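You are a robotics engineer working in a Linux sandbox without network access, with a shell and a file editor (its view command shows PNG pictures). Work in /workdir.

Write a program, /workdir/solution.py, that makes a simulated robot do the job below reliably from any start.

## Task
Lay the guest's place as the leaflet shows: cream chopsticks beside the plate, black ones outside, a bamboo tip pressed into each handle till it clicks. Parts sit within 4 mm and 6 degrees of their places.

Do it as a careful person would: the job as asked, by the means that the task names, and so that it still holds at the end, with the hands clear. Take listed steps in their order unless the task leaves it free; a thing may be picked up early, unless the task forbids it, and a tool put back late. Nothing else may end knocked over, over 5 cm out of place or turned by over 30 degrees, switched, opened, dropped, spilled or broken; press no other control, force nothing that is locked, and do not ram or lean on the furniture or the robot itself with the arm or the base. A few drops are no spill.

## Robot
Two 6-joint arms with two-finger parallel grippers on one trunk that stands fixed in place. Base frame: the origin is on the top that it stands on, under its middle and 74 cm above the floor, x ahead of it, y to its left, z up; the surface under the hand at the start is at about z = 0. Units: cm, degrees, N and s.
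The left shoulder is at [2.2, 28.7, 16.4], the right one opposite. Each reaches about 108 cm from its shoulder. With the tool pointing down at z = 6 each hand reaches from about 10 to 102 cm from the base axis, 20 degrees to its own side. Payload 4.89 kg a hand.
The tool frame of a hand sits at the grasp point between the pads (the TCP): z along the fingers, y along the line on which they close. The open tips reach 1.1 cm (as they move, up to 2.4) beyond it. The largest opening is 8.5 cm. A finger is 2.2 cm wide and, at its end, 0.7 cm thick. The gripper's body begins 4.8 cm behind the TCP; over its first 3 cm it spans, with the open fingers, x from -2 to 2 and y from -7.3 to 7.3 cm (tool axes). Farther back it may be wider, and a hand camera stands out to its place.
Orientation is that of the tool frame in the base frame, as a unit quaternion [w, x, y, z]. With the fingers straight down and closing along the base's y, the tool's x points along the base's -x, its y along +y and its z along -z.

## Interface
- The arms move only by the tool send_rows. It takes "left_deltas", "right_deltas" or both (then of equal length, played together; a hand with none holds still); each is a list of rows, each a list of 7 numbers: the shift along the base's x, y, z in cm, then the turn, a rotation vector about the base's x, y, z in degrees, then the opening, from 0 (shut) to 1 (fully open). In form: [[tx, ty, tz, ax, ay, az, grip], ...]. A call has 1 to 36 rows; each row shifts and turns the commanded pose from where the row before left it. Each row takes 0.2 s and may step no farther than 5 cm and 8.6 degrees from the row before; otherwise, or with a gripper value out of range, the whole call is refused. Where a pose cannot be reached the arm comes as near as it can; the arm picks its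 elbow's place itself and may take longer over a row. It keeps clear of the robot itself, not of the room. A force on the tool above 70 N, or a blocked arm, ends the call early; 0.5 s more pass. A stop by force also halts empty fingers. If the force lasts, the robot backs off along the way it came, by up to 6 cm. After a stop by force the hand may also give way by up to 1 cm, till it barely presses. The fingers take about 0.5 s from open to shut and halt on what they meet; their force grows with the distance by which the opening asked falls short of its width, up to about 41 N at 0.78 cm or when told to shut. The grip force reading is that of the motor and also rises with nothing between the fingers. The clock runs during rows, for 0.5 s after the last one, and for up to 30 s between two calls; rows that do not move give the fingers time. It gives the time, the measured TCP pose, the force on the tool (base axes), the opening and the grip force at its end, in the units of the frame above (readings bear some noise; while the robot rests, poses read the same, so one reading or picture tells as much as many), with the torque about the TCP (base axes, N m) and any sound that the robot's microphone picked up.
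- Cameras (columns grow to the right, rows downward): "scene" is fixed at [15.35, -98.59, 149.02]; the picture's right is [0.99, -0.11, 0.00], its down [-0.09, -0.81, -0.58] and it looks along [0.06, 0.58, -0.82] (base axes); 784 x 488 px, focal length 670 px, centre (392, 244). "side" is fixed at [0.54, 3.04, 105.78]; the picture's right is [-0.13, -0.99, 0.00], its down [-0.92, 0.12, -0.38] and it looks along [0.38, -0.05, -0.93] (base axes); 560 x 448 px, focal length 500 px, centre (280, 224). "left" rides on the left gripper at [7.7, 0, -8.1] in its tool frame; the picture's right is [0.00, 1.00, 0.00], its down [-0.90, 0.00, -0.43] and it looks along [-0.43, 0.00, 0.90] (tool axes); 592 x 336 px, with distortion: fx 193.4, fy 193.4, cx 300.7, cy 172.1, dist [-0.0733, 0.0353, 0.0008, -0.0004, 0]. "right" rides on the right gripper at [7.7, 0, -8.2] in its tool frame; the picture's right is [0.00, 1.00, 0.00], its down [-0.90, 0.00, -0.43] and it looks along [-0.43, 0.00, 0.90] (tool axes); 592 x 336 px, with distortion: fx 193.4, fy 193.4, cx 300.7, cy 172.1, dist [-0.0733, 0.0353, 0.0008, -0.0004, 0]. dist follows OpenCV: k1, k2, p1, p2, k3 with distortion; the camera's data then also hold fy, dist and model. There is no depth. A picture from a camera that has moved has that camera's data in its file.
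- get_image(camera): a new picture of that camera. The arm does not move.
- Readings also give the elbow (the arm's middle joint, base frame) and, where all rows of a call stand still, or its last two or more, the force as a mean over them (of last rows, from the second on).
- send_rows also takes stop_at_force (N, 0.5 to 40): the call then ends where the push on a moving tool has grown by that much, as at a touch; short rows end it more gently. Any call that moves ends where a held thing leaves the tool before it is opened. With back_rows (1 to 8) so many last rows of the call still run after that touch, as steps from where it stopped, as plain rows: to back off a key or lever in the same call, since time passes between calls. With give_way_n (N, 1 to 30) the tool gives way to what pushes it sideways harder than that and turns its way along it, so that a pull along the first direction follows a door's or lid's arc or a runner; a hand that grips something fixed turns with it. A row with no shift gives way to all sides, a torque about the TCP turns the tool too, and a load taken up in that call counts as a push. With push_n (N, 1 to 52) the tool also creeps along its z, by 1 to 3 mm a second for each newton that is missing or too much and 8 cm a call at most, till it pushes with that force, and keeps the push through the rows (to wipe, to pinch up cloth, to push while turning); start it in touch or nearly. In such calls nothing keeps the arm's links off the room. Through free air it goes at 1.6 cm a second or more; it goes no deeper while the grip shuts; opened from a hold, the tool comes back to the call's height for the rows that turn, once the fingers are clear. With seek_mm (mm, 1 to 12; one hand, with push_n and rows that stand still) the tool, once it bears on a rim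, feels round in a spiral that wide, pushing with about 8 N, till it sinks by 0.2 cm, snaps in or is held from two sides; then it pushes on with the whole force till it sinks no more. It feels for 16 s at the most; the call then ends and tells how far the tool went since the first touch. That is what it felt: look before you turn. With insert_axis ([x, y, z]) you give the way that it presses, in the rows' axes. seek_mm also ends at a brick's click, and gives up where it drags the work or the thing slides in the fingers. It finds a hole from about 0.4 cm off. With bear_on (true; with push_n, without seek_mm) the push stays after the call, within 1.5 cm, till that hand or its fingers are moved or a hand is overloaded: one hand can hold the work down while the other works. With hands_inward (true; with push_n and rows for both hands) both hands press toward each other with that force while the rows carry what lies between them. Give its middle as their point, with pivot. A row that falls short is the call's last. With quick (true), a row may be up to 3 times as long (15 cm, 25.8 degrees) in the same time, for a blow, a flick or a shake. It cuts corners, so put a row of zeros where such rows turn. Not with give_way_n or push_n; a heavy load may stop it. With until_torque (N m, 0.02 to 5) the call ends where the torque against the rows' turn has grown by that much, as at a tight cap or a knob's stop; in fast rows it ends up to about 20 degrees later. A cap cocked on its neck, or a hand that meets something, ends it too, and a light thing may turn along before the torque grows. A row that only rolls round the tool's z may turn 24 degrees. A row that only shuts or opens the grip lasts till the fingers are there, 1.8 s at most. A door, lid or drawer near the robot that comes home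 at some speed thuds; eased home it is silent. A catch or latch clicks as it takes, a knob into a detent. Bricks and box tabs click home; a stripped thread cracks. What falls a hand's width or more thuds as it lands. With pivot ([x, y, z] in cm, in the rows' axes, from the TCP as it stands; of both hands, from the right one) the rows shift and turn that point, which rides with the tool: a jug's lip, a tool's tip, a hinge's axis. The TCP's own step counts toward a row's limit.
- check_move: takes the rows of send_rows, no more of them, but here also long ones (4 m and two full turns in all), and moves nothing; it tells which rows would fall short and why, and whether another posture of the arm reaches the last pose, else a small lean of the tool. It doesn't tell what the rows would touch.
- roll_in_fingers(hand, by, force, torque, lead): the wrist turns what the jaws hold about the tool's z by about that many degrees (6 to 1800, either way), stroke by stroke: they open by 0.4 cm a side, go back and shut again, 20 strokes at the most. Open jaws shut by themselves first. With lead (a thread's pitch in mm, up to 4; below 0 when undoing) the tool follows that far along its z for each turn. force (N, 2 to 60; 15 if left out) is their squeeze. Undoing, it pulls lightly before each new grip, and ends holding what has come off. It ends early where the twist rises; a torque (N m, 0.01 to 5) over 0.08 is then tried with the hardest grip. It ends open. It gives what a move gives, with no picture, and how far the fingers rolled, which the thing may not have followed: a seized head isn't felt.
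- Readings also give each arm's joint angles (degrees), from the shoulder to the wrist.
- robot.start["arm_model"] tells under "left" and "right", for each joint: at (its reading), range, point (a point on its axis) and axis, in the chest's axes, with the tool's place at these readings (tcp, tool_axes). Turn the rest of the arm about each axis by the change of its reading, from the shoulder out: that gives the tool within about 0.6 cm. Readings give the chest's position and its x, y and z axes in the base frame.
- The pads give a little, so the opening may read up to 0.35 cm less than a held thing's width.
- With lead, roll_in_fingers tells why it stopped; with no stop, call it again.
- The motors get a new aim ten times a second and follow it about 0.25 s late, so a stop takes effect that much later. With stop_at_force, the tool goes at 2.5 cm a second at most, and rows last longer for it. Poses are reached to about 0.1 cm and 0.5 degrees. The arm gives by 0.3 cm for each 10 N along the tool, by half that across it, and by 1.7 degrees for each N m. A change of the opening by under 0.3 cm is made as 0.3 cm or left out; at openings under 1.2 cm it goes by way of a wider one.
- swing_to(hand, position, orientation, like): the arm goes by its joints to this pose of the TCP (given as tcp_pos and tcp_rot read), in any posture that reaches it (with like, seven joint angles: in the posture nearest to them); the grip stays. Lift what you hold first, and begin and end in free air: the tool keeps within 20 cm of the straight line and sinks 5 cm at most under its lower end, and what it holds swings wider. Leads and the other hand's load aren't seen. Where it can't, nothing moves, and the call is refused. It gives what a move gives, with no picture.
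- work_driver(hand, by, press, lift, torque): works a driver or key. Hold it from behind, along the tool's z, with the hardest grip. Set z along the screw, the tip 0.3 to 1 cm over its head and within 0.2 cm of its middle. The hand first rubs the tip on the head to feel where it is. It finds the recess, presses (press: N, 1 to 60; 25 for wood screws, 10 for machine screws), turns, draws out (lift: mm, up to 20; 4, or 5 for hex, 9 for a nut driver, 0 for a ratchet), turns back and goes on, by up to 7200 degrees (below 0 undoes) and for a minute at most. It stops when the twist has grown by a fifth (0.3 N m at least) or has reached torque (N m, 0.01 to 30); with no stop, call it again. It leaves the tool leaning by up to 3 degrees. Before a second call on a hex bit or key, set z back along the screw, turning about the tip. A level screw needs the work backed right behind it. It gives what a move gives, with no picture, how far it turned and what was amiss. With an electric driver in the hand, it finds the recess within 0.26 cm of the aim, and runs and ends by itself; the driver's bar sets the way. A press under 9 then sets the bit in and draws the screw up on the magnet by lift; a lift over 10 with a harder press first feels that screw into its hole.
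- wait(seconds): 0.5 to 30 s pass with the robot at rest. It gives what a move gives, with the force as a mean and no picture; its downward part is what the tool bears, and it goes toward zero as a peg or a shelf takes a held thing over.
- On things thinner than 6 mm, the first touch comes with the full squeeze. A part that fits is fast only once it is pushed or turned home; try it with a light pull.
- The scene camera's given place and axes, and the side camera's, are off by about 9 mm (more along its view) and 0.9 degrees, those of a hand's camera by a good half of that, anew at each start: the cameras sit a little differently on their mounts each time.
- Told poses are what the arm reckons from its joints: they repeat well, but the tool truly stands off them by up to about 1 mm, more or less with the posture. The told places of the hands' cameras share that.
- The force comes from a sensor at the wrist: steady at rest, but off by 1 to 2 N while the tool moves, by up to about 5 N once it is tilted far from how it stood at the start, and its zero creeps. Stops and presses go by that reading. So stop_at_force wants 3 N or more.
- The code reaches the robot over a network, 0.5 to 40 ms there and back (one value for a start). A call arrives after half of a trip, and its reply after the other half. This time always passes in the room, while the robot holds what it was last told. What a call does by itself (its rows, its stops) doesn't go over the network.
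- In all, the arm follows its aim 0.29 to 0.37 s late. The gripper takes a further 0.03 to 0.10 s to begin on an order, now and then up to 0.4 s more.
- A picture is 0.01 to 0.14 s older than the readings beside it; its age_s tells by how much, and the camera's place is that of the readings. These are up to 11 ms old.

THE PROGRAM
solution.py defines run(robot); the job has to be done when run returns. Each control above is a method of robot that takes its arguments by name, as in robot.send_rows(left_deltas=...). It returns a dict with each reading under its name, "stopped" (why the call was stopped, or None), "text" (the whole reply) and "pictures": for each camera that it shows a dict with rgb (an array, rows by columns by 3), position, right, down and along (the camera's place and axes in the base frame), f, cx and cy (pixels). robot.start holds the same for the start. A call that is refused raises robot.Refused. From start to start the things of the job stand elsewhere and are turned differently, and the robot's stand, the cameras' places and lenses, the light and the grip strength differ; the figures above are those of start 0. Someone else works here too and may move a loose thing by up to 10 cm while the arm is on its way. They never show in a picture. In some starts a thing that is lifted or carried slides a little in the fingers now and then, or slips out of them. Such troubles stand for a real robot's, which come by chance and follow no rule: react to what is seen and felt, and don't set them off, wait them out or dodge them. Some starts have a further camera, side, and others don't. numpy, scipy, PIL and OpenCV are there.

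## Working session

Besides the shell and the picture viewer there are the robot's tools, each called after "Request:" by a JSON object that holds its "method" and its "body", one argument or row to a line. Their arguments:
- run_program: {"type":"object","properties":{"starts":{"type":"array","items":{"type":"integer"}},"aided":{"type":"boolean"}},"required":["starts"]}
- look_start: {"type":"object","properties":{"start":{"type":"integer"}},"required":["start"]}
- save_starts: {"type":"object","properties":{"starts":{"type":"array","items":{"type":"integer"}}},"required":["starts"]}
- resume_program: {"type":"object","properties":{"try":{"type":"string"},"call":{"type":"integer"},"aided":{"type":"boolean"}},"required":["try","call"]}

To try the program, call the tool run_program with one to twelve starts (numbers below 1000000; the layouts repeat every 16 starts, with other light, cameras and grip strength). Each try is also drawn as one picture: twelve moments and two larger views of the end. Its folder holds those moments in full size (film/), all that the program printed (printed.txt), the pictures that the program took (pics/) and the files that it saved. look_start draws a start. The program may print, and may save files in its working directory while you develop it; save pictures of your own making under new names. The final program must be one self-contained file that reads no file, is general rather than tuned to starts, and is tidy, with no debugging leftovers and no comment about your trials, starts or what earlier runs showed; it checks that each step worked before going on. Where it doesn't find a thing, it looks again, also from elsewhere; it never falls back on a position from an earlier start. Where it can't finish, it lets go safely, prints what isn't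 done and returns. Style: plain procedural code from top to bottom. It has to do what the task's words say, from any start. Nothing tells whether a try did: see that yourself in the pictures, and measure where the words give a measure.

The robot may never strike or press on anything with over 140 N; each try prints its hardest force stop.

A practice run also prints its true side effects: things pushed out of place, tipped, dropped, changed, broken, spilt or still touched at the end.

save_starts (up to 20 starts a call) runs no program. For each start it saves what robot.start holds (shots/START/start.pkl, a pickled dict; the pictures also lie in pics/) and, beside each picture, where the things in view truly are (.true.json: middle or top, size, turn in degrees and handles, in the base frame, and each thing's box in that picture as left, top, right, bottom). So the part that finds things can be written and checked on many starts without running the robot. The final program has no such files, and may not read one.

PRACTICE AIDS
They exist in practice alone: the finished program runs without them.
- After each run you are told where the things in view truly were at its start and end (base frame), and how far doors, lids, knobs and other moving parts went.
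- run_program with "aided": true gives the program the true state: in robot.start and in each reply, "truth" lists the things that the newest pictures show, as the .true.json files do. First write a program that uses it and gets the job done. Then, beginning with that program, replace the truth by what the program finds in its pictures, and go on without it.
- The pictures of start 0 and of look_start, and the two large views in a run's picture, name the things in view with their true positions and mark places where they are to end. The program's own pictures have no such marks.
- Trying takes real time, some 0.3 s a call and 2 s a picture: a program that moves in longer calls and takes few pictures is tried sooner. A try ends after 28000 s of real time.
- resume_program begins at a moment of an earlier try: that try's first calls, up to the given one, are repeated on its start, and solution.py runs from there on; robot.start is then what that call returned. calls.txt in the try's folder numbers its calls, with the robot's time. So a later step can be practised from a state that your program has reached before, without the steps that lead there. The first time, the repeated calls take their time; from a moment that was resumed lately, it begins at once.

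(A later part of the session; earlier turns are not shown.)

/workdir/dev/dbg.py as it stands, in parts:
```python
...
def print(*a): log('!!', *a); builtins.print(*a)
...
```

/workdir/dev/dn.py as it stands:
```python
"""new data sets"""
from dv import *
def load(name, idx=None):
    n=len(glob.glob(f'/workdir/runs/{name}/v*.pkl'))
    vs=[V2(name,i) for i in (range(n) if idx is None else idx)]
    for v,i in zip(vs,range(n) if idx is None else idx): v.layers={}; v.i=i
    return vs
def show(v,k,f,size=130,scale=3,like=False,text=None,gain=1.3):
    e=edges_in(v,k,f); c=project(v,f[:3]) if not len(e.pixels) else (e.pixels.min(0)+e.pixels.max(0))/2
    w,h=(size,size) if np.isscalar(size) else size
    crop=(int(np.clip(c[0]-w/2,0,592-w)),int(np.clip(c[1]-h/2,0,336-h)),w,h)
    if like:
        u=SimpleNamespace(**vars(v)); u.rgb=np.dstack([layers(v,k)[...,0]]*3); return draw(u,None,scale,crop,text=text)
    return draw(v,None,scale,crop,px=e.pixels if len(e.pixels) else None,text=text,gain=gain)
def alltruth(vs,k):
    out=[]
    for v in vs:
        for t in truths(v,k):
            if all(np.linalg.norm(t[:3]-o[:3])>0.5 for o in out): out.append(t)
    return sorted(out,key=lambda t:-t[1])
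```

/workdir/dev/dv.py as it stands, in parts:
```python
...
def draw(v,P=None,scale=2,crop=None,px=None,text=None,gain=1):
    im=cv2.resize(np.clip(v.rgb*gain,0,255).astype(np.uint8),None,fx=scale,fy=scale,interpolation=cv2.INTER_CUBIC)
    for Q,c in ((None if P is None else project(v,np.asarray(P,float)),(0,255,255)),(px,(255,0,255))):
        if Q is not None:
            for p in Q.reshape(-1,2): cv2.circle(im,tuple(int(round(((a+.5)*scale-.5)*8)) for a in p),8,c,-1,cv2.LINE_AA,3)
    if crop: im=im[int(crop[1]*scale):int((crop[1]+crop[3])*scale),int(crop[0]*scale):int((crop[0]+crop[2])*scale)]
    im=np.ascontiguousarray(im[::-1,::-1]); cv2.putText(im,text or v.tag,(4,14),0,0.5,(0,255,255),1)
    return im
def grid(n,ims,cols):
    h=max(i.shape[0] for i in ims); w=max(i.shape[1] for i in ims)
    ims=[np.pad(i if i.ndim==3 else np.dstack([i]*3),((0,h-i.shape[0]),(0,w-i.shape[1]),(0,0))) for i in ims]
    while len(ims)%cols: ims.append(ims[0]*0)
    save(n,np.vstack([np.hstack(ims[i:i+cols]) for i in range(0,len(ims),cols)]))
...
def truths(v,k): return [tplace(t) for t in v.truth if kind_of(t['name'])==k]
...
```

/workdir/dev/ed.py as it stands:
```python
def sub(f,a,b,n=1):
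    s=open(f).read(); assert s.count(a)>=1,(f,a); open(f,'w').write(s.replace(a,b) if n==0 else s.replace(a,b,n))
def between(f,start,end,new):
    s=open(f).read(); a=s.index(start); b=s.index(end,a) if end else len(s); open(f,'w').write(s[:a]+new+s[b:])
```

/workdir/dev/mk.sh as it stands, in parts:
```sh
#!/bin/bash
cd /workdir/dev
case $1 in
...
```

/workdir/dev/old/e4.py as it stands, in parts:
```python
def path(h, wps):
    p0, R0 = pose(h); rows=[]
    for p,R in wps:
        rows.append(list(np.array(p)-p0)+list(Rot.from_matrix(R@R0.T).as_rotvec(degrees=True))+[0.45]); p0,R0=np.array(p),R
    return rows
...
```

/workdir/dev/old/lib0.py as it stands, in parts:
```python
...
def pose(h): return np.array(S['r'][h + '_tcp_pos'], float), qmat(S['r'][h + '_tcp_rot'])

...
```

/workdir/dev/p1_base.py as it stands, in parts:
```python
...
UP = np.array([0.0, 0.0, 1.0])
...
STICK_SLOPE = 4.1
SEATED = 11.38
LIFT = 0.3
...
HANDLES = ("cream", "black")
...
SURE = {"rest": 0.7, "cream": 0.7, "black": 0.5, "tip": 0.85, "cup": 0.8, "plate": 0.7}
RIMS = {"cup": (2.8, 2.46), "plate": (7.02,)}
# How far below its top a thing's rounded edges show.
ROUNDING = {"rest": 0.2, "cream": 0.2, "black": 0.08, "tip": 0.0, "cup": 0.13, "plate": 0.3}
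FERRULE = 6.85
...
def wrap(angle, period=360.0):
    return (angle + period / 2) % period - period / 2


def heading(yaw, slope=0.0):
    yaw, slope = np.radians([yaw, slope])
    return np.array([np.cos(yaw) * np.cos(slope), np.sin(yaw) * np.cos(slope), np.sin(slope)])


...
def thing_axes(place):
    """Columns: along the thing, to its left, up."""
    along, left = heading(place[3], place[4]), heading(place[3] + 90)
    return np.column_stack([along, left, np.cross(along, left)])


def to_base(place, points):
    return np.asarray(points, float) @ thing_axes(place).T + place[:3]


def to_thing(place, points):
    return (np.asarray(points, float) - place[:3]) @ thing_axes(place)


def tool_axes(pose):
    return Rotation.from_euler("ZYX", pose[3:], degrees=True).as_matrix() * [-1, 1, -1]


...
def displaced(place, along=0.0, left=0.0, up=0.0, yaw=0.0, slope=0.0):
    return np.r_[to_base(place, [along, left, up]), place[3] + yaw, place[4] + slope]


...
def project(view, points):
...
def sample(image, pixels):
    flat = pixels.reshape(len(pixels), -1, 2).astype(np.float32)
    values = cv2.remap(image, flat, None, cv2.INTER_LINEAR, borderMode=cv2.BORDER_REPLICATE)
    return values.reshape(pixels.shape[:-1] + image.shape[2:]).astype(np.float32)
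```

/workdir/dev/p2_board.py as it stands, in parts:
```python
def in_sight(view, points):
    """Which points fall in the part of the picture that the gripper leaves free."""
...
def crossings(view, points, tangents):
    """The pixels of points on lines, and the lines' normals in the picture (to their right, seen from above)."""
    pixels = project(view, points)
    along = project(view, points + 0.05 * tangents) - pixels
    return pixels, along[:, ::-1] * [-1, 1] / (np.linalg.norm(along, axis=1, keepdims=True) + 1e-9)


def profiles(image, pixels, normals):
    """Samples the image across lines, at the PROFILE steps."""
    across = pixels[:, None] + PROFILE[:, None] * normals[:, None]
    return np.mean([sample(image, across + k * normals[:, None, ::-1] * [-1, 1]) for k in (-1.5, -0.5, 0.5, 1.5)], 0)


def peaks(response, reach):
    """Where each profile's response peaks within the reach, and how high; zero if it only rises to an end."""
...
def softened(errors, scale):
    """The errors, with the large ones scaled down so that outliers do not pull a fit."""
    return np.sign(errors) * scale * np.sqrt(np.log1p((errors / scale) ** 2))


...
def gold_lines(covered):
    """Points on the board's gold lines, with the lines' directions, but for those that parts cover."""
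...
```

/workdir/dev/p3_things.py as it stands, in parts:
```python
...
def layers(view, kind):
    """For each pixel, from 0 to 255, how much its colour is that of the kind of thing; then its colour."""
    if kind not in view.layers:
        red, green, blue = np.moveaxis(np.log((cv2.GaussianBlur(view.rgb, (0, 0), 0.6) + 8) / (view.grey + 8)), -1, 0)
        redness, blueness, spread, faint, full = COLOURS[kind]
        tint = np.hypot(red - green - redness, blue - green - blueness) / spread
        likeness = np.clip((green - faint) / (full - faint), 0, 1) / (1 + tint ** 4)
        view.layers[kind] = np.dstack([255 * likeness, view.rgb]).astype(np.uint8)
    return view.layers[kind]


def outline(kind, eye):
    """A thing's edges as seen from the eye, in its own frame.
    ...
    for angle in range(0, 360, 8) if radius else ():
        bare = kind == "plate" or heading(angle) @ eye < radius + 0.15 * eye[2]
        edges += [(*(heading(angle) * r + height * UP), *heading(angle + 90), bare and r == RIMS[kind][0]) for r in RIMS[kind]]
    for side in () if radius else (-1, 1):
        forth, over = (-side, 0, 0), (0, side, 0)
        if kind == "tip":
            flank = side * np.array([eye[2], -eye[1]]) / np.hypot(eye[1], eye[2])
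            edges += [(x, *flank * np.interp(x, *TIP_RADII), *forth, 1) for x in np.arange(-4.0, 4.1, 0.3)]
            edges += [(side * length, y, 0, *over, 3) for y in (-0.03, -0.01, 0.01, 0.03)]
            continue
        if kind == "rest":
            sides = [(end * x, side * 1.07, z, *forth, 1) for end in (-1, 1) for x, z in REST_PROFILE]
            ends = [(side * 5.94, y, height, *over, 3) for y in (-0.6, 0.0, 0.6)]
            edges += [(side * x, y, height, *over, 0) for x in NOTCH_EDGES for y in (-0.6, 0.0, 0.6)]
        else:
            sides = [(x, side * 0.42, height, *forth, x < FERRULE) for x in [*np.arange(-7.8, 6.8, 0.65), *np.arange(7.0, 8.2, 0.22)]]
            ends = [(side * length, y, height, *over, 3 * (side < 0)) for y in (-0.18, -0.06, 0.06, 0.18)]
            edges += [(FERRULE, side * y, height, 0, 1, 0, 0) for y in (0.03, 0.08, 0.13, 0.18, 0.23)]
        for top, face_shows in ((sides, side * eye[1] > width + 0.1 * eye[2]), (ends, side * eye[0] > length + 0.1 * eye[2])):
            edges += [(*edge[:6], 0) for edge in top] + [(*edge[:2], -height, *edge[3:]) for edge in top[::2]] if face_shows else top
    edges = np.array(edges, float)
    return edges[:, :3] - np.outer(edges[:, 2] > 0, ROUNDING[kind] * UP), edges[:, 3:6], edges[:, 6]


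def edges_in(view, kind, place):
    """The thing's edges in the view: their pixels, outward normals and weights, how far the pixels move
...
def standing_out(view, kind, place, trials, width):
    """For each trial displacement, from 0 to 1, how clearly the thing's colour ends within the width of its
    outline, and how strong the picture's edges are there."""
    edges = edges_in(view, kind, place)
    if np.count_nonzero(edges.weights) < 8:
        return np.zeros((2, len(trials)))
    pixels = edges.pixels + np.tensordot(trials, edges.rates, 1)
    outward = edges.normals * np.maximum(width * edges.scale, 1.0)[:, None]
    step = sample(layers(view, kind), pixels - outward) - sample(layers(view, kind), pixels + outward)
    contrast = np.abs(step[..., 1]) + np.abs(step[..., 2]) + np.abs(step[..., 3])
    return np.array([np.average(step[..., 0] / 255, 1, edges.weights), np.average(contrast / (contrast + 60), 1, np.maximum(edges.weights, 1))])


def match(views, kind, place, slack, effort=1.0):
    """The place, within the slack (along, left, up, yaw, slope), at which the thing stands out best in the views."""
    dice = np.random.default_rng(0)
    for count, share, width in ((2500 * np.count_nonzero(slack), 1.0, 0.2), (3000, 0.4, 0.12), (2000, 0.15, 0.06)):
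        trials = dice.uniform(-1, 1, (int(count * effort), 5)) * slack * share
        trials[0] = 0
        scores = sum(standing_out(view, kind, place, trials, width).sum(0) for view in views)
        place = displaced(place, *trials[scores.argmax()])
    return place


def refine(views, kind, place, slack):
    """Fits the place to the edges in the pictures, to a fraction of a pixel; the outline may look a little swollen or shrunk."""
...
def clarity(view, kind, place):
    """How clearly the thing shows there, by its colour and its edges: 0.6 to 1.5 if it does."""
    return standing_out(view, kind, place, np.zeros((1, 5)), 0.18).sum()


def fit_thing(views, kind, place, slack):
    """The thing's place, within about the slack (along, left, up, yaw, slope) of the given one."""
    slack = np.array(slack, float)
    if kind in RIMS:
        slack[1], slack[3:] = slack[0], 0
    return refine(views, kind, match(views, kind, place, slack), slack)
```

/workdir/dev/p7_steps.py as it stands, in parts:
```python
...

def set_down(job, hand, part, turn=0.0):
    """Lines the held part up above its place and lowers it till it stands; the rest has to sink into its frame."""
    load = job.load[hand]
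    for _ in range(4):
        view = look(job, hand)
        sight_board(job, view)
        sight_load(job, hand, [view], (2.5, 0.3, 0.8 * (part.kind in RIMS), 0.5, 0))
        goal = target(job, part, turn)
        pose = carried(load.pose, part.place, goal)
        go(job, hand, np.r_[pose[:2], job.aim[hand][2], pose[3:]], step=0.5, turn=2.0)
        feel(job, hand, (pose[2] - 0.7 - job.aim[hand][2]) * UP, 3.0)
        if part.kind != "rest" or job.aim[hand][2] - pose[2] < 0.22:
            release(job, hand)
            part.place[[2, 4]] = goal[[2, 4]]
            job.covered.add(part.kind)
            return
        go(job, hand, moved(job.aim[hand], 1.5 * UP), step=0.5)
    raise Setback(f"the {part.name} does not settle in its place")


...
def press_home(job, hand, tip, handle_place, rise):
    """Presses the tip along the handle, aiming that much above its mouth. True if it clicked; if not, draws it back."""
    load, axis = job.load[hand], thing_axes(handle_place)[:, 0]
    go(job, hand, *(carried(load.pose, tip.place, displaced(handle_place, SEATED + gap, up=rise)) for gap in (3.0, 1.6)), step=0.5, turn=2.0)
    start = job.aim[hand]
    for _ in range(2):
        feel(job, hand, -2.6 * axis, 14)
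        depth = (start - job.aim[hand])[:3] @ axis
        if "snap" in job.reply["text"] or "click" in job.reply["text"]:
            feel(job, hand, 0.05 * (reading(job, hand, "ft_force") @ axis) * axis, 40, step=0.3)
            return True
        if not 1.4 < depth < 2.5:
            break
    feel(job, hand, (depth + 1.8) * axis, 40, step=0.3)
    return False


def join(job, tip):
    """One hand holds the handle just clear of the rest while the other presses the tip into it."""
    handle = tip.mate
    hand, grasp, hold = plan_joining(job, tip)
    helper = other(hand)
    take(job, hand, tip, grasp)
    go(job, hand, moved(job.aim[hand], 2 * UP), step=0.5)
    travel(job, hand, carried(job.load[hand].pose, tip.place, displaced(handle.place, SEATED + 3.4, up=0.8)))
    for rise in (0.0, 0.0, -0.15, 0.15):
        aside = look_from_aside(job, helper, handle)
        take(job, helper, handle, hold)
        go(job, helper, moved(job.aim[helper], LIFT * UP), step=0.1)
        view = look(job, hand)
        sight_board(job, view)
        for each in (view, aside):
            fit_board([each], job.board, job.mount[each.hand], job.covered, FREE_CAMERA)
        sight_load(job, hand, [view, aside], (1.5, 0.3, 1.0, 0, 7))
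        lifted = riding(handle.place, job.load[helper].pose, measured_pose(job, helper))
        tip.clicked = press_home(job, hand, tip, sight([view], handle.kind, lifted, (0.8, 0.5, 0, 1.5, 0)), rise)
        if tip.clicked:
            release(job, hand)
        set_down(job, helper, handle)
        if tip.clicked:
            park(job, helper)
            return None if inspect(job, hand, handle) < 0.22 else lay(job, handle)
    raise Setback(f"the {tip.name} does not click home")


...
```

```bash
cd /workdir/dev; cat > /tmp/a.py <<'E'
import sys; sys.path.insert(0,'/workdir/dev')
from dn import *
ims=[]
def S(name,i,k):
    v=load(name,[i])[0]; t=min(truths(v,k),key=lambda t:np.linalg.norm(t[:3]-v.tcp))
    e=edges_in(v,k,t); L=gold_lines(v.covered)[0]
    ims.append(draw(v,to_base(v.board,L),2,(150,0,300,270),px=e.pixels if len(e.pixels) else None,gain=1.2))
S('021_start1',19,'rest');S('021_start7',19,'rest');S('021_start0',19,'rest')
vs=load('021_start0',range(70,95))
i=[v.i for v in vs if v.by[0]=='set_down' and v.load['left'] and v.load['left'][1]=='cup'][0]; S('021_start0',i,'cup')
grid('a',ims,2)
E
python3 /tmp/a.py
```

```text
(no output)
```

View /workdir/view/a.png

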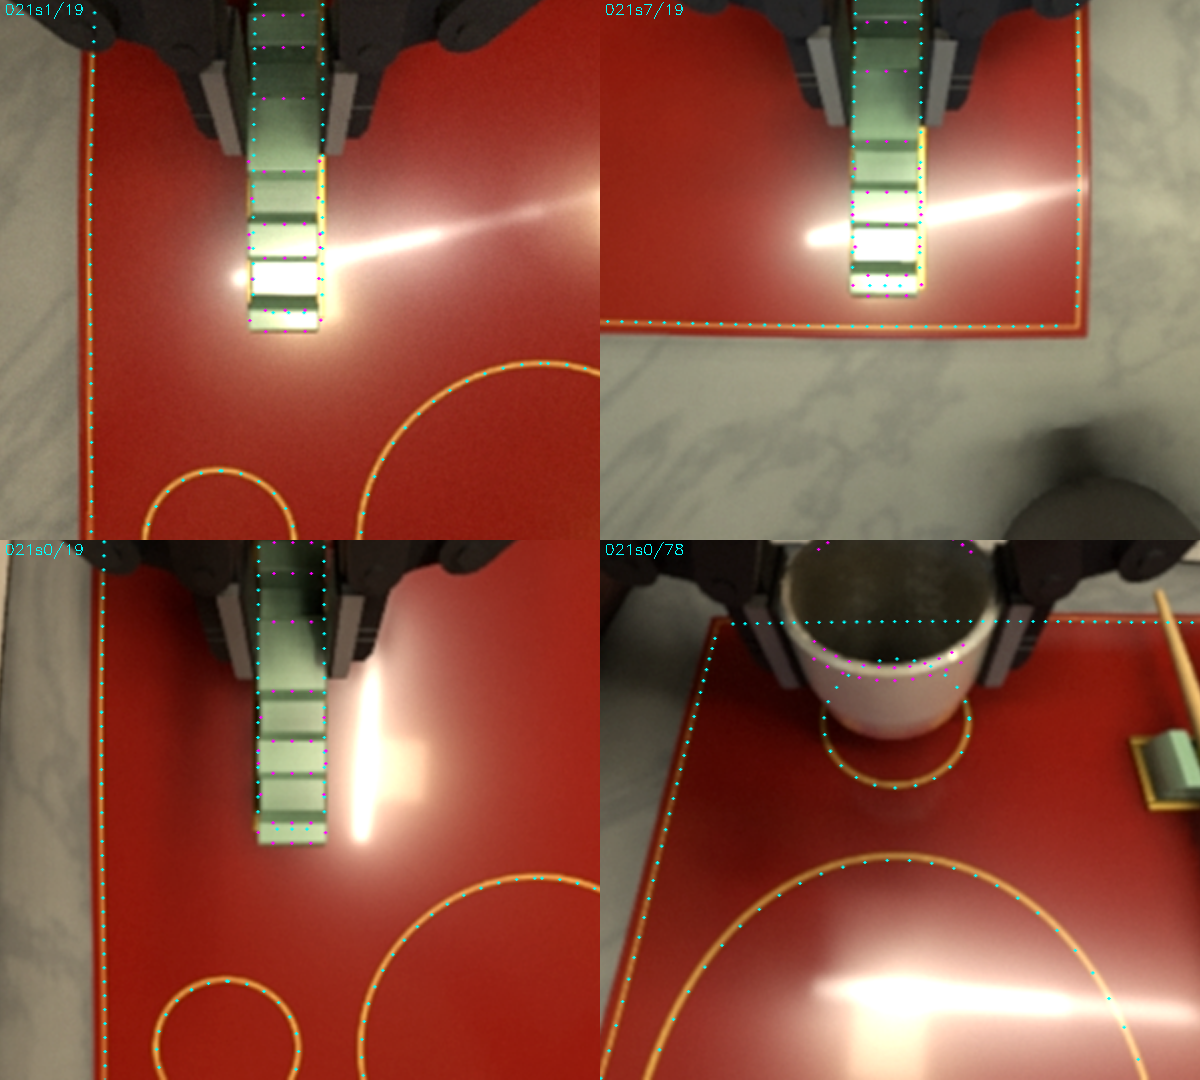

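```bash
cd /workdir; sed -n 73,78p runs/021_start1/calls.txt | cut -c1-200; cat > solution.py <<'E'
import numpy as np
def run(robot):
    r=robot.start; print(r['right_tcp_pos'],r['right_ft_force'])
    r=robot.send_rows(right_deltas=[[0.0]*7]*2,push_n=8,seek_mm=3,insert_axis=[0,0,-1])
    print([l for l in r['text'].split('\n') if not l.startswith(('left_','chest','truth'))])
    r=robot.send_rows(right_deltas=[[0.0]*7]*2); print(r['right_tcp_pos'],r['right_ft_force'])
    r=robot.send_rows(right_deltas=[[0.0]*6+[0.38]]); print(r['right_tcp_pos'],r['right_ft_force'])
    r=robot.send_rows(right_deltas=[[0,0,1,0,0,0,0.38]]*4)
    print([t for t in robot.get_image(camera='right')['truth'] if 'rest' in t['name']])
E
```

```text
73 120.1 s send_rows
74 120.1 s get_image
75 121.1 s send_rows
76 125.3 s send_rows
77 126.6 s send_rows
78 126.6 s get_image
```

Request:
{"method": "resume_program", "body": {
  "try": "021_start1",
  "call": 76,
  "aided": true
}}

```text
start 1: the program ran to its end; ended at 147 s after 5 calls; force stops 0; side effects: none; picture: runs/022_start1/film.png
truly, at the start (base frame, cm): lacquer place board middle [30.3, -0.5, 0.7], turned -13.0 degrees; chopstick rest middle [28.5, 39.3, 1.4], turned -97.0 degrees; bone plate middle [45.0, 34.1, 1.7], turned -97.0 degrees; handleless cup middle [31.9, 27.8, 3.1], turned -97.0 degrees; cream chopstick handle middle [30.0, -24.7, 2.2], turned -88.0 degrees; cream chopstick handle middle [30.1, -29.7, 2.2], turned -88.0 degrees; black chopstick handle middle [30.3, -34.7, 2.2], turned -88.0 degrees; black chopstick handle middle [30.4, -39.7, 2.2], turned -88.0 degrees; bamboo tip middle [45.1, -24.4, 2.0], turned -88.0 degrees; bamboo tip middle [45.2, -29.4, 2.0], turned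 -88.0 degrees; bamboo tip middle [45.4, -34.3, 2.0], turned -89.0 degrees; bamboo tip middle [45.5, -39.4, 2.0], turned -88.0 degrees; place setting leaflet middle [64.0, -3.4, 13.3], turned -89.0 degrees; chopstick tray middle [36.2, -32.1, 1.1], turned -88.0 degrees; china tray middle [39.0, 34.9, 0.7], turned -97.0 degrees
truly, at the end (base frame, cm): lacquer place board middle [30.3, -0.4, 0.7], turned -13.0 degrees; chopstick rest middle [39.6, 3.1, 1.9], turned -13.0 degrees; bone plate middle [45.0, 34.1, 1.7], turned -97.0 degrees; handleless cup middle [31.9, 27.8, 3.1], turned -97.0 degrees; cream chopstick handle middle [30.0, -24.7, 2.2], turned -88.0 degrees; cream chopstick handle middle [30.1, -29.7, 2.2], turned -88.0 degrees; black chopstick handle middle [30.3, -34.7, 2.2], turned -88.0 degrees; black chopstick handle middle [30.4, -39.7, 2.2], turned -88.0 degrees; bamboo tip middle [45.1, -24.4, 2.0], turned -88.0 degrees; bamboo tip middle [45.2, -29.4, 2.0], turned -88.0 degrees; bamboo tip middle [45.4, -34.3, 2.0], turned -89.0 degrees; bamboo tip middle [45.5, -39.4, 2.0], turned -88.0 degrees; place setting leaflet middle [64.0, -3.4, 13.3], turned -89.0 degrees; china tray middle [39.0, 34.9, 0.7], turned -97.0 degrees; chopstick tray middle [36.2, -32.1, 1.1], turned -88.0 degrees
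[40.73, 2.72, 4.72] [-1.8, 0.2, 1.4]
['t: 142.6', 'right_tcp_pos: [40.81, 2.74, 4.31]', 'right_tcp_rot: [-0.227, 0.108, 0.967, 0.029]', 'right_ft_force: [-6.5, 0.2, 7.6]', 'right_mean force: [-2.81, -1.16, 7.98]', 'right_torque: [-0.03, -0.1, -0.28]', 'right_width: 2.2', 'right_gripper_force: 33.6', 'right_joint angles: [30.4, 28.6, 0.0, 99.9, 108.8, 71.9, 40.0]', 'right_elbow: [23.2, -31.09, 53.69]', "right joints allow a turn about the tool's z of: [130.0, -210.0]", 'the right tool went since the first touch: [0.09, 0.01, -0.39]']
[40.81, 2.73, 4.31] [-7.1, -0.3, 8.2]
[40.81, 2.74, 4.3] [-2.1, 0.0, 1.0]
[{'name': 'chopstick rest', 'centre': [39.6, 3.1, 1.9], 'size': [12.4, 2.2, 1.8], 'yaw': -13.0, 'tilt': 0, 'foot_top_z': [1.0, 2.8]}]
```

```bash
cd /workdir/dev; cat > cal.py <<'E'
from dn import *
import ds
views=[]
for p in sorted(glob.glob('/workdir/runs/021_*')): views+=[v for v in load(os.path.basename(p)) if v.by[0] in('take','set_down','inspect','join','look_from_aside')]
for n in ds.NAMES: views+=[v for v in ds.load(n) if v.pose[2]<20]
def group(kind,p,t,w):
    if kind in RIMS: return ('rim',round(np.hypot(*p[:2]),2))
    if abs(t[0])>0.5: return ('side','fer' if kind in HANDLES and p[0]>FERRULE else '', round(p[2],1) if kind!='tip' else 0,int(w>0))
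    return ('cross',round(abs(p[0]) if kind=='rest' else p[0],2),round(p[2],1),int(w>0))
for kind in sys.argv[1].split(','):
    G={}
    for v in views:
        for T in truths(v,kind):
            if np.linalg.norm(T[:3]-v.at)>24: continue
            if kind in HANDLES and abs(T[4]-4)<0.5: T[4]=4.1
            pts,tan,w=outline(kind,to_thing(T,v.at)); s=in_sight(v,to_base(T,pts))
            if s.sum()<15 or clarity(v,kind,T)<0.6: continue
            if kind not in RIMS:
                F=refine([v],kind,T,np.array([0,0.3,0,1.0,0])); T=F
            pts,tan,w=pts[s],tan[s],w[s]
            px,nr=crossings(v,to_base(T,pts),tan@thing_axes(T).T)
            sl=ndimage.gaussian_filter1d(profiles(v.rgb,px,nr),3.0,axis=1,order=1)
            f,st=peaks(4*np.linalg.norm(sl,axis=2),3.5)
            out=np.cross(tan,UP) if kind!='rest' else np.cross(tan,UP)
            if kind in HANDLES: out[np.abs(pts[:,0]-FERRULE)<1e-6]=[1,0,0]
            ro=np.sum((project(v,to_base(T,pts+0.01*out))-px)*nr,1)*100; rz=np.sum((project(v,to_base(T,pts+0.01*UP))-px)*nr,1)*100
            for k in np.flatnonzero(st>4): G.setdefault(group(kind,pts[k],tan[k],w[k]),[]).append((ro[k],rz[k],f[k]))
    for g in sorted(G,key=str):
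        A=np.array(G[g])
        if len(A)<25: continue
        r=least_squares(lambda x:np.r_[softened(A[:,:2]@x-A[:,2],0.7),1.0*x],np.zeros(2))
        sd=np.sqrt(np.diag(np.linalg.inv(A[:,:2].T@A[:,:2]+np.eye(2))))*3
        print(kind,g,len(A),'out,up',r.x,'+-',sd,'mad %.2f -> %.2f'%(np.median(np.abs(A[:,2])),np.median(np.abs(A[:,:2]@r.x-A[:,2]))))
E
python3 cal.py rest,cream,black,tip,cup,plate | sed 's/np.float64//g'
```

```text
rest ('cross', (1.11), (0.7), 0) 900 out,up [0.   0.09] +- [0.01 0.02] mad 0.78 -> 0.64
rest ('cross', (2.69), (0.7), 0) 930 out,up [-0.01  0.08] +- [0.01 0.02] mad 0.71 -> 0.55
rest ('cross', (3.71), (0.7), 0) 1014 out,up [0.01 0.09] +- [0.01 0.02] mad 0.93 -> 0.66
rest ('cross', (5.29), (0.7), 0) 966 out,up [-0.02  0.1 ] +- [0.01 0.03] mad 0.73 -> 0.52
rest ('cross', (5.94), (0.7), 0) 39 out,up [-0.02  0.05] +- [0.11 0.17] mad 0.64 -> 0.20
rest ('cross', (5.94), (0.7), 1) 872 out,up [-0.02  0.13] +- [0.02 0.04] mad 0.87 -> 0.68
rest ('side', '', (-0.1), 0) 226 out,up [-0.12  0.29] +- [0.03 0.08] mad 2.36 -> 1.30
rest ('side', '', (-0.1), 1) 691 out,up [0.02 0.12] +- [0.01 0.05] mad 0.96 -> 0.81
rest ('side', '', (-0.9), 1) 425 out,up [ 0.1  -0.08] +- [0.02 0.06] mad 1.81 -> 1.05
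rest ('side', '', (0.7), 0) 817 out,up [-0.01 -0.01] +- [0.02 0.04] mad 0.14 -> 0.14
rest ('side', '', (0.7), 1) 1803 out,up [0.   0.06] +- [0.01 0.02] mad 0.42 -> 0.31
cream ('cross', (-8.25), (-0.4), 1) 49 out,up [0.07 0.14] +- [0.09 0.31] mad 2.76 -> 2.61
cream ('cross', (-8.25), (0.2), 0) 153 out,up [-0.05  0.09] +- [0.06 0.21] mad 1.16 -> 0.70
cream ('cross', (-8.25), (0.2), 1) 1376 out,up [-0.09  0.28] +- [0.01 0.04] mad 0.80 -> 0.52
cream ('cross', (6.85), (0.2), 0) 2590 out,up [0.02 0.08] +- [0.01 0.01] mad 0.83 -> 0.65
cream ('cross', (8.25), (-0.4), 0) 37 out,up [-0.09  0.25] +- [0.33 1.36] mad 2.53 -> 0.34
cream ('cross', (8.25), (0.2), 0) 878 out,up [-0.01  0.07] +- [0.01 0.02] mad 0.60 -> 0.50
cream ('side', '', (-0.4), 1) 2377 out,up [-0.16 -0.24] +- [0.01 0.02] mad 1.29 -> 0.82
cream ('side', '', (0.2), 0) 5308 out,up [0.02 0.03] +- [0.01 0.01] mad 0.14 -> 0.14
cream ('side', '', (0.2), 1) 10915 out,up [0.01 0.05] +- [0.   0.01] mad 0.38 -> 0.19
cream ('side', 'fer', (-0.4), 0) 315 out,up [-0.07  0.09] +- [0.03 0.06] mad 1.17 -> 0.84
cream ('side', 'fer', (0.2), 0) 2629 out,up [0.03 0.04] +- [0.01 0.02] mad 0.36 -> 0.31
black ('cross', (-8.25), (-0.4), 1) 26 out,up [-0.1  -0.54] +- [0.31 1.18] mad 1.86 -> 1.42
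black ('cross', (-8.25), (0.4), 0) 51 out,up [0.11 0.73] +- [0.18 0.63] mad 2.21 -> 1.01
black ('cross', (-8.25), (0.4), 1) 1047 out,up [-0.05 -0.  ] +- [0.01 0.04] mad 0.78 -> 0.63
black ('cross', (6.85), (0.4), 0) 2114 out,up [-0.01 -0.08] +- [0.01 0.01] mad 0.58 -> 0.42
black ('cross', (8.25), (-0.4), 0) 31 out,up [0.03 0.64] +- [0.2  0.81] mad 1.88 -> 1.03
black ('cross', (8.25), (0.4), 0) 696 out,up [-0.04  0.01] +- [0.01 0.03] mad 0.72 -> 0.60
black ('side', '', (-0.4), 1) 1873 out,up [-0.02  0.  ] +- [0.01 0.03] mad 0.68 -> 0.73
black ('side', '', (0.4), 0) 4072 out,up [0.01 0.01] +- [0.01 0.02] mad 0.28 -> 0.31
black ('side', '', (0.4), 1) 8094 out,up [-0.01 -0.02] +- [0.   0.01] mad 0.40 -> 0.39
black ('side', 'fer', (-0.4), 0) 309 out,up [-0.15 -0.12] +- [0.03 0.08] mad 1.75 -> 1.05
black ('side', 'fer', (0.4), 0) 2006 out,up [0.03 0.01] +- [0.01 0.02] mad 0.43 -> 0.34
tip ('cross', (-4.33), (0.0), 1) 755 out,up [-0.04  0.3 ] +- [0.01 0.03] mad 0.87 -> 0.64
tip ('cross', (4.33), (0.0), 1) 516 out,up [-0.05  0.17] +- [0.03 0.06] mad 0.59 -> 0.47
tip ('side', '', 0, 1) 8766 out,up [-0.02  0.  ] +- [0.   0.01] mad 0.45 -> 0.40
cup ('rim', (2.46)) 134 out,up [0.03 0.05] +- [0.02 0.03] mad 0.70 -> 0.62
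cup ('rim', (2.8)) 155 out,up [0.03 0.08] +- [0.02 0.03] mad 0.68 -> 0.48
plate ('rim', (7.02)) 374 out,up [-0.02 -0.04] +- [0.01 0.02] mad 0.46 -> 0.33
```

```bash
cd /workdir/dev; python3 - <<'E'
from ed import *
sub('p1_base.py','ROUNDING = {"rest": 0.2, "cream": 0.2, "black": 0.08, "tip": 0.0, "cup": 0.13, "plate": 0.3}','ROUNDING = {"rest": 0.12, "cream": 0.13, "black": 0.13, "tip": 0.0, "cup": 0.07, "plate": 0.33}')
sub('p1_base.py','RIMS = {"cup": (2.8, 2.46), "plate": (7.02,)}','RIMS = {"cup": (2.83, 2.49), "plate": (7.0,)}')
sub('p1_base.py','SEATED = 11.38','SEATED = 11.15')
sub('p3_things.py','edges += [(side * length, y, 0, *over, 3) for y in (-0.03, -0.01, 0.01, 0.03)]','edges += [(side * 4.3, y, 0.2 * np.sign(length - side * eye[0]), *over, 3) for y in (-0.03, -0.01, 0.01, 0.03)]')
sub('p3_things.py','ends = [(side * length, y, height, *over, 3 * (side < 0))','ends = [(side * 8.2 + 0.02, y, height, *over, 3 * (side < 0))')
sub('p3_things.py','(side * 5.94, y, height','(side * 5.92, y, height')
sub('p3_things.py','''        view.layers[kind] =''','''        if kind == "rest":  # its glaze flares white, where the board's flares pink
            likeness = np.maximum(likeness, np.clip((view.rgb.min(2) - 170) / 70, 0, 1) * (view.rgb[..., 1] > view.rgb[..., 0] - 3))
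        view.layers[kind] =''')
between('p3_things.py','    if np.count_nonzero(edges.weights) < 8','def match','''    if len(edges.pixels) < 12:
        return np.zeros(len(trials))
    pixels = edges.pixels + np.tensordot(trials, edges.rates, 1)
    outward = edges.normals * np.maximum(width * edges.scale, 1.0)[:, None]
    step = sample(layers(view, kind), pixels - outward) - sample(layers(view, kind), pixels + outward)
    contrast = np.abs(step[..., 1]) + np.abs(step[..., 2]) + np.abs(step[..., 3])
    contrast = np.average(contrast / (contrast + 60), 1, np.maximum(edges.weights, 1))
    return contrast + (np.average(step[..., 0] / 255, 1, edges.weights) if np.count_nonzero(edges.weights) > 7 else contrast / 2)


''')
sub('p3_things.py','''    """For each trial displacement, from 0 to 1, how clearly the thing's colour ends within the width of its
    outline, and how strong the picture's edges are there."""''','''    """For each trial displacement, how clearly the thing's colour ends within the width of its outline, plus how
    strong the picture's edges are there (each from 0 to 1)."""''')
sub('p3_things.py','trials, width).sum(0) for view in views)','trials, width) for view in views)')
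sub('p3_things.py','np.zeros((1, 5)), 0.18).sum()','np.zeros((1, 5)), 0.18)[0]')
sub('p7_steps.py','for gap in (3.0, 1.6)','for gap in (3.2, 1.85)')
sub('p7_steps.py','SEATED + 3.4','SEATED + 3.6')
E
cat > ts.py <<'E'
"""close sights against truth, from randomly disturbed starts"""
from dn import *
import multiprocessing as mp
def one(name):
    cv2.setNumThreads(1); out=[]; rng=np.random.default_rng(1)
    for v in load(name):
        if v.by[0] not in('take','set_down','inspect'): continue
        if v.by[0]=='set_down': k,p=v.load[v.hand][1:]
        else:
            ref=v.tcp+4.5*tool_axes(v.pose)[:,2] if v.by[0]=='take' else v.at+[*heading(v.pose[3])[:2]*2,-21]
            _,k,p=min((q for q in v.parts if q[2] is not None),key=lambda q:np.linalg.norm(q[2][:3]-ref) if not(q[1]=='plate' and v.by[0]=='take') else abs(np.linalg.norm(q[2][:3]-ref)-6.5)+0.5)
        if not truths(v,k): continue
        T=min(truths(v,k),key=lambda t:np.linalg.norm(t[:3]-p[:3]))
        slack=(2.5,0.3,0.8*(k in RIMS),0.5,0) if v.by[0]=='set_down' else (2.5,1.0,0,5,0)
        for _ in range(2):
            S=displaced(T,*(rng.uniform(-1,1,5)*slack*[0.6,0.5,0.3,0.3,0])); f=fit_thing([v],k,S,slack)
            e=np.r_[to_thing(T,f[:3]),wrap(f[3]-T[3],180)] if k not in RIMS else np.r_[(f[:3]-T[:3])@thing_axes(np.r_[0,0,0,v.pose[3],0]),0]
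            if k=='rest' and abs(wrap(T[3]-v.pose[3]))>90: e[:2]*=-1
            out.append((k,v.by[0]+('' if k not in HANDLES or v.by[0]=='inspect' else '%+d'%(round(v.pose[4]/8)*8)),v.tag,e,clarity(v,k,f)))
    return out
if __name__=='__main__':
    names=sorted(os.path.basename(p) for a in sys.argv[1:] for p in glob.glob('/workdir/runs/'+a))
    with mp.Pool(2) as p: R=sum(p.map(one,names),[])
    for key in sorted({r[:2] for r in R}):
        Q=[r for r in R if r[:2]==key]; E=np.array([r[3] for r in Q]); bad=np.abs(E[:,:2]).max(1)>0.3
        print(*key,len(Q),'mean',E[~bad].mean(0),'sd',E[~bad].std(0),'clar min %.2f'%min(r[4] for r in Q),'BAD',[(r[2],r[3][:2]) for r,b in zip(Q,bad) if b][:4])
E
OMP_NUM_THREADS=1 python3 ts.py '021_*'; python3 -c "
import pickle;L=pickle.load(open('layouts.pkl','rb'));print(type(L),len(L));print(list(L.items())[0] if isinstance(L,dict) else L[0])" | cut -c1-600; cat kin.py | head -60
```

```text
black inspect 34 mean [ 0.   -0.    0.    0.12] sd [0.08 0.04 0.   0.48] clar min 0.88 BAD []
black set_down+0 8 mean [ 0.01  0.06 -0.    0.04] sd [0.03 0.04 0.   0.23] clar min 1.21 BAD []
black set_down+8 6 mean [ 0.    0.08 -0.    0.14] sd [0.03 0.02 0.   0.05] clar min 1.27 BAD []
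black set_down-16 4 mean [ 0.27  0.02 -0.    0.04] sd [0.03 0.01 0.   0.05] clar min 1.20 BAD []
black take+0 2 mean [-0.01  0.06 -0.    0.01] sd [0.   0.   0.   0.01] clar min 0.97 BAD []
black take+8 12 mean [-0.01  0.05 -0.   -0.27] sd [0.06 0.04 0.   0.4 ] clar min 1.03 BAD []
black take-16 2 mean [nan nan nan nan] sd [nan nan nan nan] clar min 0.77 BAD [('021s0/70', array([0.31, 0.02])), ('021s0/70', array([0.31, 0.02]))]
black take-8 2 mean [nan nan nan nan] sd [nan nan nan nan] clar min 0.72 BAD [('021s0/58', array([0.31, 0.16])), ('021s0/58', array([0.32, 0.14]))]
cream inspect 32 mean [0.02 0.01 0.   0.02] sd [0.06 0.05 0.   0.3 ] clar min 1.13 BAD [('021s0/43', array([-0.32,  0.05]))]
cream set_down+0 4 mean [-0.03  0.   -0.   -0.07] sd [0.03 0.01 0.   0.14] clar min 1.24 BAD []
cream set_down+24 4 mean [-0.09 -0.02 -0.    0.32] sd [0.   0.06 0.   0.4 ] clar min 1.36 BAD []
cream set_down+8 8 mean [-0.    0.05 -0.    0.1 ] sd [0.03 0.03 0.   0.42] clar min 1.21 BAD []
cream take+0 2 mean [ 0.06  0.05  0.   -0.1 ] sd [0. 0. 0. 0.] clar min 1.14 BAD []
cream take+24 4 mean [-0.03  0.02  0.    0.37] sd [0.08 0.01 0.   0.04] clar min 1.28 BAD []
cream take+8 10 mean [ 0.09  0.03  0.   -0.17] sd [0.03 0.03 0.   0.12] clar min 1.18 BAD []
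cup set_down 6 mean [nan nan nan nan] sd [nan nan nan nan] clar min 0.20 BAD [('021s0/78', array([1.56, 1.54])), ('021s0/78', array([2.15, 0.07])), ('021s0/96', array([4.61, 1.81])), ('021s0/96', array([4.72, 2.36]))]
cup take 6 mean [ 0.04 -0.    0.    0.  ] sd [0.03 0.02 0.   0.  ] clar min 1.02 BAD []
rest inspect 14 mean [0.02 0.03 0.   0.31] sd [0.04 0.05 0.   0.68] clar min 1.18 BAD []
rest set_down 54 mean [-0.    0.01  0.   -0.04] sd [0.07 0.05 0.   0.47] clar min 0.78 BAD [('021s1/37', array([2.15, 0.08]))]
rest take 18 mean [ 0.02  0.05  0.   -0.21] sd [0.04 0.05 0.   0.28] clar min 1.10 BAD []
tip take 14 mean [-0.    0.02  0.   -0.18] sd [0.03 0.04 0.   0.24] clar min 1.34 BAD []
<class 'dict'> 16
(0, [{'name': 'lacquer place board', 'centre': [30.2, 3.4, 0.7], 'size': [34.0, 28.0, 1.4], 'yaw': -86.0, 'tilt': 0, 'foot_top_z': [0.0, 1.4], 'box': [407, -311, 1002, 17]}, {'name': 'chopstick rest', 'centre': [26.2, 43.2, 1.4], 'size': [12.4, 2.2, 1.8], 'yaw': -93.0, 'tilt': 0, 'foot_top_z': [0.5, 2.3]}, {'name': 'bone plate', 'centre': [43.0, 39.0, 1.7], 'size': [14.0, 14.0, 2.4], 'yaw': -93.0, 'tilt': 0, 'foot_top_z': [0.5, 2.9], 'box': [952, -353, 1414, -29]}, {'name': 'handleless cup', 'centre': [30.4, 32.0, 3.1], 'size': [5.6, 5.5, 5.2], 'yaw': -93.0, 'tilt': 0, 'foot_top_z': [0.5, 5.7]
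import numpy as np
from scipy.spatial.transform import Rotation as Rot
DOWN = np.array([[-1., 0, 0], [0, 1, 0], [0, 0, -1]])
def rz(a): c,s=np.cos(np.radians(a)),np.sin(np.radians(a)); return np.array([[c,-s,0],[s,c,0],[0,0,1]])
def ry(a): c,s=np.cos(np.radians(a)),np.sin(np.radians(a)); return np.array([[c,0,s],[0,1,0],[-s,0,c]])
def rx(a): c,s=np.cos(np.radians(a)),np.sin(np.radians(a)); return np.array([[1,0,0],[0,c,-s],[0,s,c]])
def ori(yaw,tilt=0,lean=0): return rz(yaw)@ry(tilt)@rx(lean)@DOWN
def ik(h,p,R,flip=1):
    """mirror the left arm onto the right one; returns joints & capsules"""
    M=np.diag([1,-1,1]) if h=='left' else np.eye(3)
    p=M@np.array(p,float); X,Z=M@R[:,0],M@R[:,2]; Y=M@R[:,1]
    b=np.array([6,-42,16.4]); w3=p-24.2*Z; d=w3-b; r=np.hypot(d[0],d[1])
    if r<13.4: return None
    q1=np.arctan2(d[1],d[0])-np.arcsin(13.4/r)
    e=np.array([np.cos(q1),np.sin(q1),0]); n=np.array([-e[1],e[0],0]); k=np.array([0,0,1.])
    a=np.cross(Z,n); a=flip*a/np.linalg.norm(a)
    w2=w3-10*a; w1=w2-12.7*n
    u,v=(w1-b)@e,(w1-b)[2]; L=np.hypot(u,v)
    c=(L*L-42.5**2-39.2**2)/(2*42.5*39.2)
    if abs(c)>1: return None
    q3=np.arccos(c); q2=np.arctan2(u,v)-np.arctan2(39.2*np.sin(q3),42.5+39.2*np.cos(q3))
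    sh=b+13.8*n; el=sh+42.5*(np.sin(q2)*e+np.cos(q2)*k); ef=el-13.1*n
    pitch=np.degrees(np.arctan2(a@e,a[2]))
    q4=(np.degrees(q2+q3)+90-pitch+66)%360-66
    q5=flip*np.degrees(np.arccos(np.clip(Z@n,-1,1)))
    q6=np.degrees(np.arctan2(np.cross(-a,X)@Z,-a@X))
    cam=p+7.7*X-8.1*Z
    caps={'base':(b-16.4*k,b+2*k,6.3),'sh':(b+3.8*n,b+15.8*n,6),'ua':(sh,el,5),'el':(ef+2*n,ef+14*n,5.5),'fa':(ef,w1,3.8),
      'w1':(w1-2*n,w1+12*n,4),'w2':(w2-a,w3+a,4),'w3':(w3-2*Z,w3+8*Z,4),'gr':(w3+8*Z,p-8.5*Z,4),
      'fi':(p-6*Z-4*Y,p-6*Z+4*Y,2.5),'tip':(p-5*Z,p+1*Z,1.6),'cam':(cam-1.5*Z-1*Y,cam-1.5*Z+1*Y,2.5)}
    caps={k_:(M@a_,M@b_,r_) for k_,(a_,b_,r_) in caps.items()}
    return np.array([np.degrees(q1),np.degrees(q2),np.degrees(q3),q4,q5,q6]),caps
T=np.linspace(0,1,15)[:,None]
def dist(c1,c2):
    P=c1[0]+T*(c1[1]-c1[0]); d=c2[1]-c2[0]; t=np.clip((P-c2[0])@d/(d@d),0,1)
    return np.linalg.norm(P-c2[0]-t[:,None]*d,axis=1).min()-c1[2]-c2[2]
def selfgap(c):
    return min((dist(c[a],c[b]),a,b) for a in ('w1','w2','w3','gr','fi','tip','cam') for b in ('base','sh','ua','fa') if (a,b) not in (('w1','fa'),('w2','fa')))
def gap(c,d): return min((dist(c[a],d[b]),a,b) for a in c for b in d)
if __name__=='__main__':
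    np.set_printoptions(precision=1,suppress=True)
    print(ik('left',[54.28,14.41,26.26],ori(0))[0],[15.8, 7.6, 94.3, 101.9, 90.0, 15.9])
    print(ik('right',[37.99,-32.78,7.73],ori(90,-45))[0],[-37.9, -6.8, 143.6, 104.6, 56.1, -137.9])
    print(ik('left',[26.95, 42.94, 6.41],ori(180,-10))[0],[-34.5, -30.4, 153.4, 114.8, 95.5, 145.9])
    import re
    for l in open('../runs/006_start12/printed.txt').readlines()[1:]:
        x,y,h,yaw,tilt=l.split()[:5]
        if h=='left' and float(x)>23:
            r=ik(h,[float(x),float(y),3.5],ori(float(yaw),float(tilt)))
            print(x,y,yaw,tilt,re.findall(r'row \d: .*? cm',l), r and (r[0][2].round(),selfgap(r[1])))/workdir/dev/ts.py:26: RuntimeWarning: Mean of empty slice.
  print(*key,len(Q),'mean',E[~bad].mean(0),'sd',E[~bad].std(0),'clar min %.2f'%min(r[4] for r in Q),'BAD',[(r[2],r[3][:2]) for r,b in zip(Q,bad) if b][:4])
numpy/_core/_methods.py:136: RuntimeWarning: invalid value encountered in divide
  ret = um.true_divide(
numpy/_core/_methods.py:222: RuntimeWarning: Degrees of freedom <= 0 for slice
  ret = _var(a, axis=axis, dtype=dtype, out=out, ddof=ddof,
numpy/_core/_methods.py:180: RuntimeWarning: invalid value encountered in divide
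  arrmean = um.true_divide(arrmean, div, out=arrmean,
numpy/_core/_methods.py:211: RuntimeWarning: invalid value encountered in divide
  ret = um.true_divide(
```

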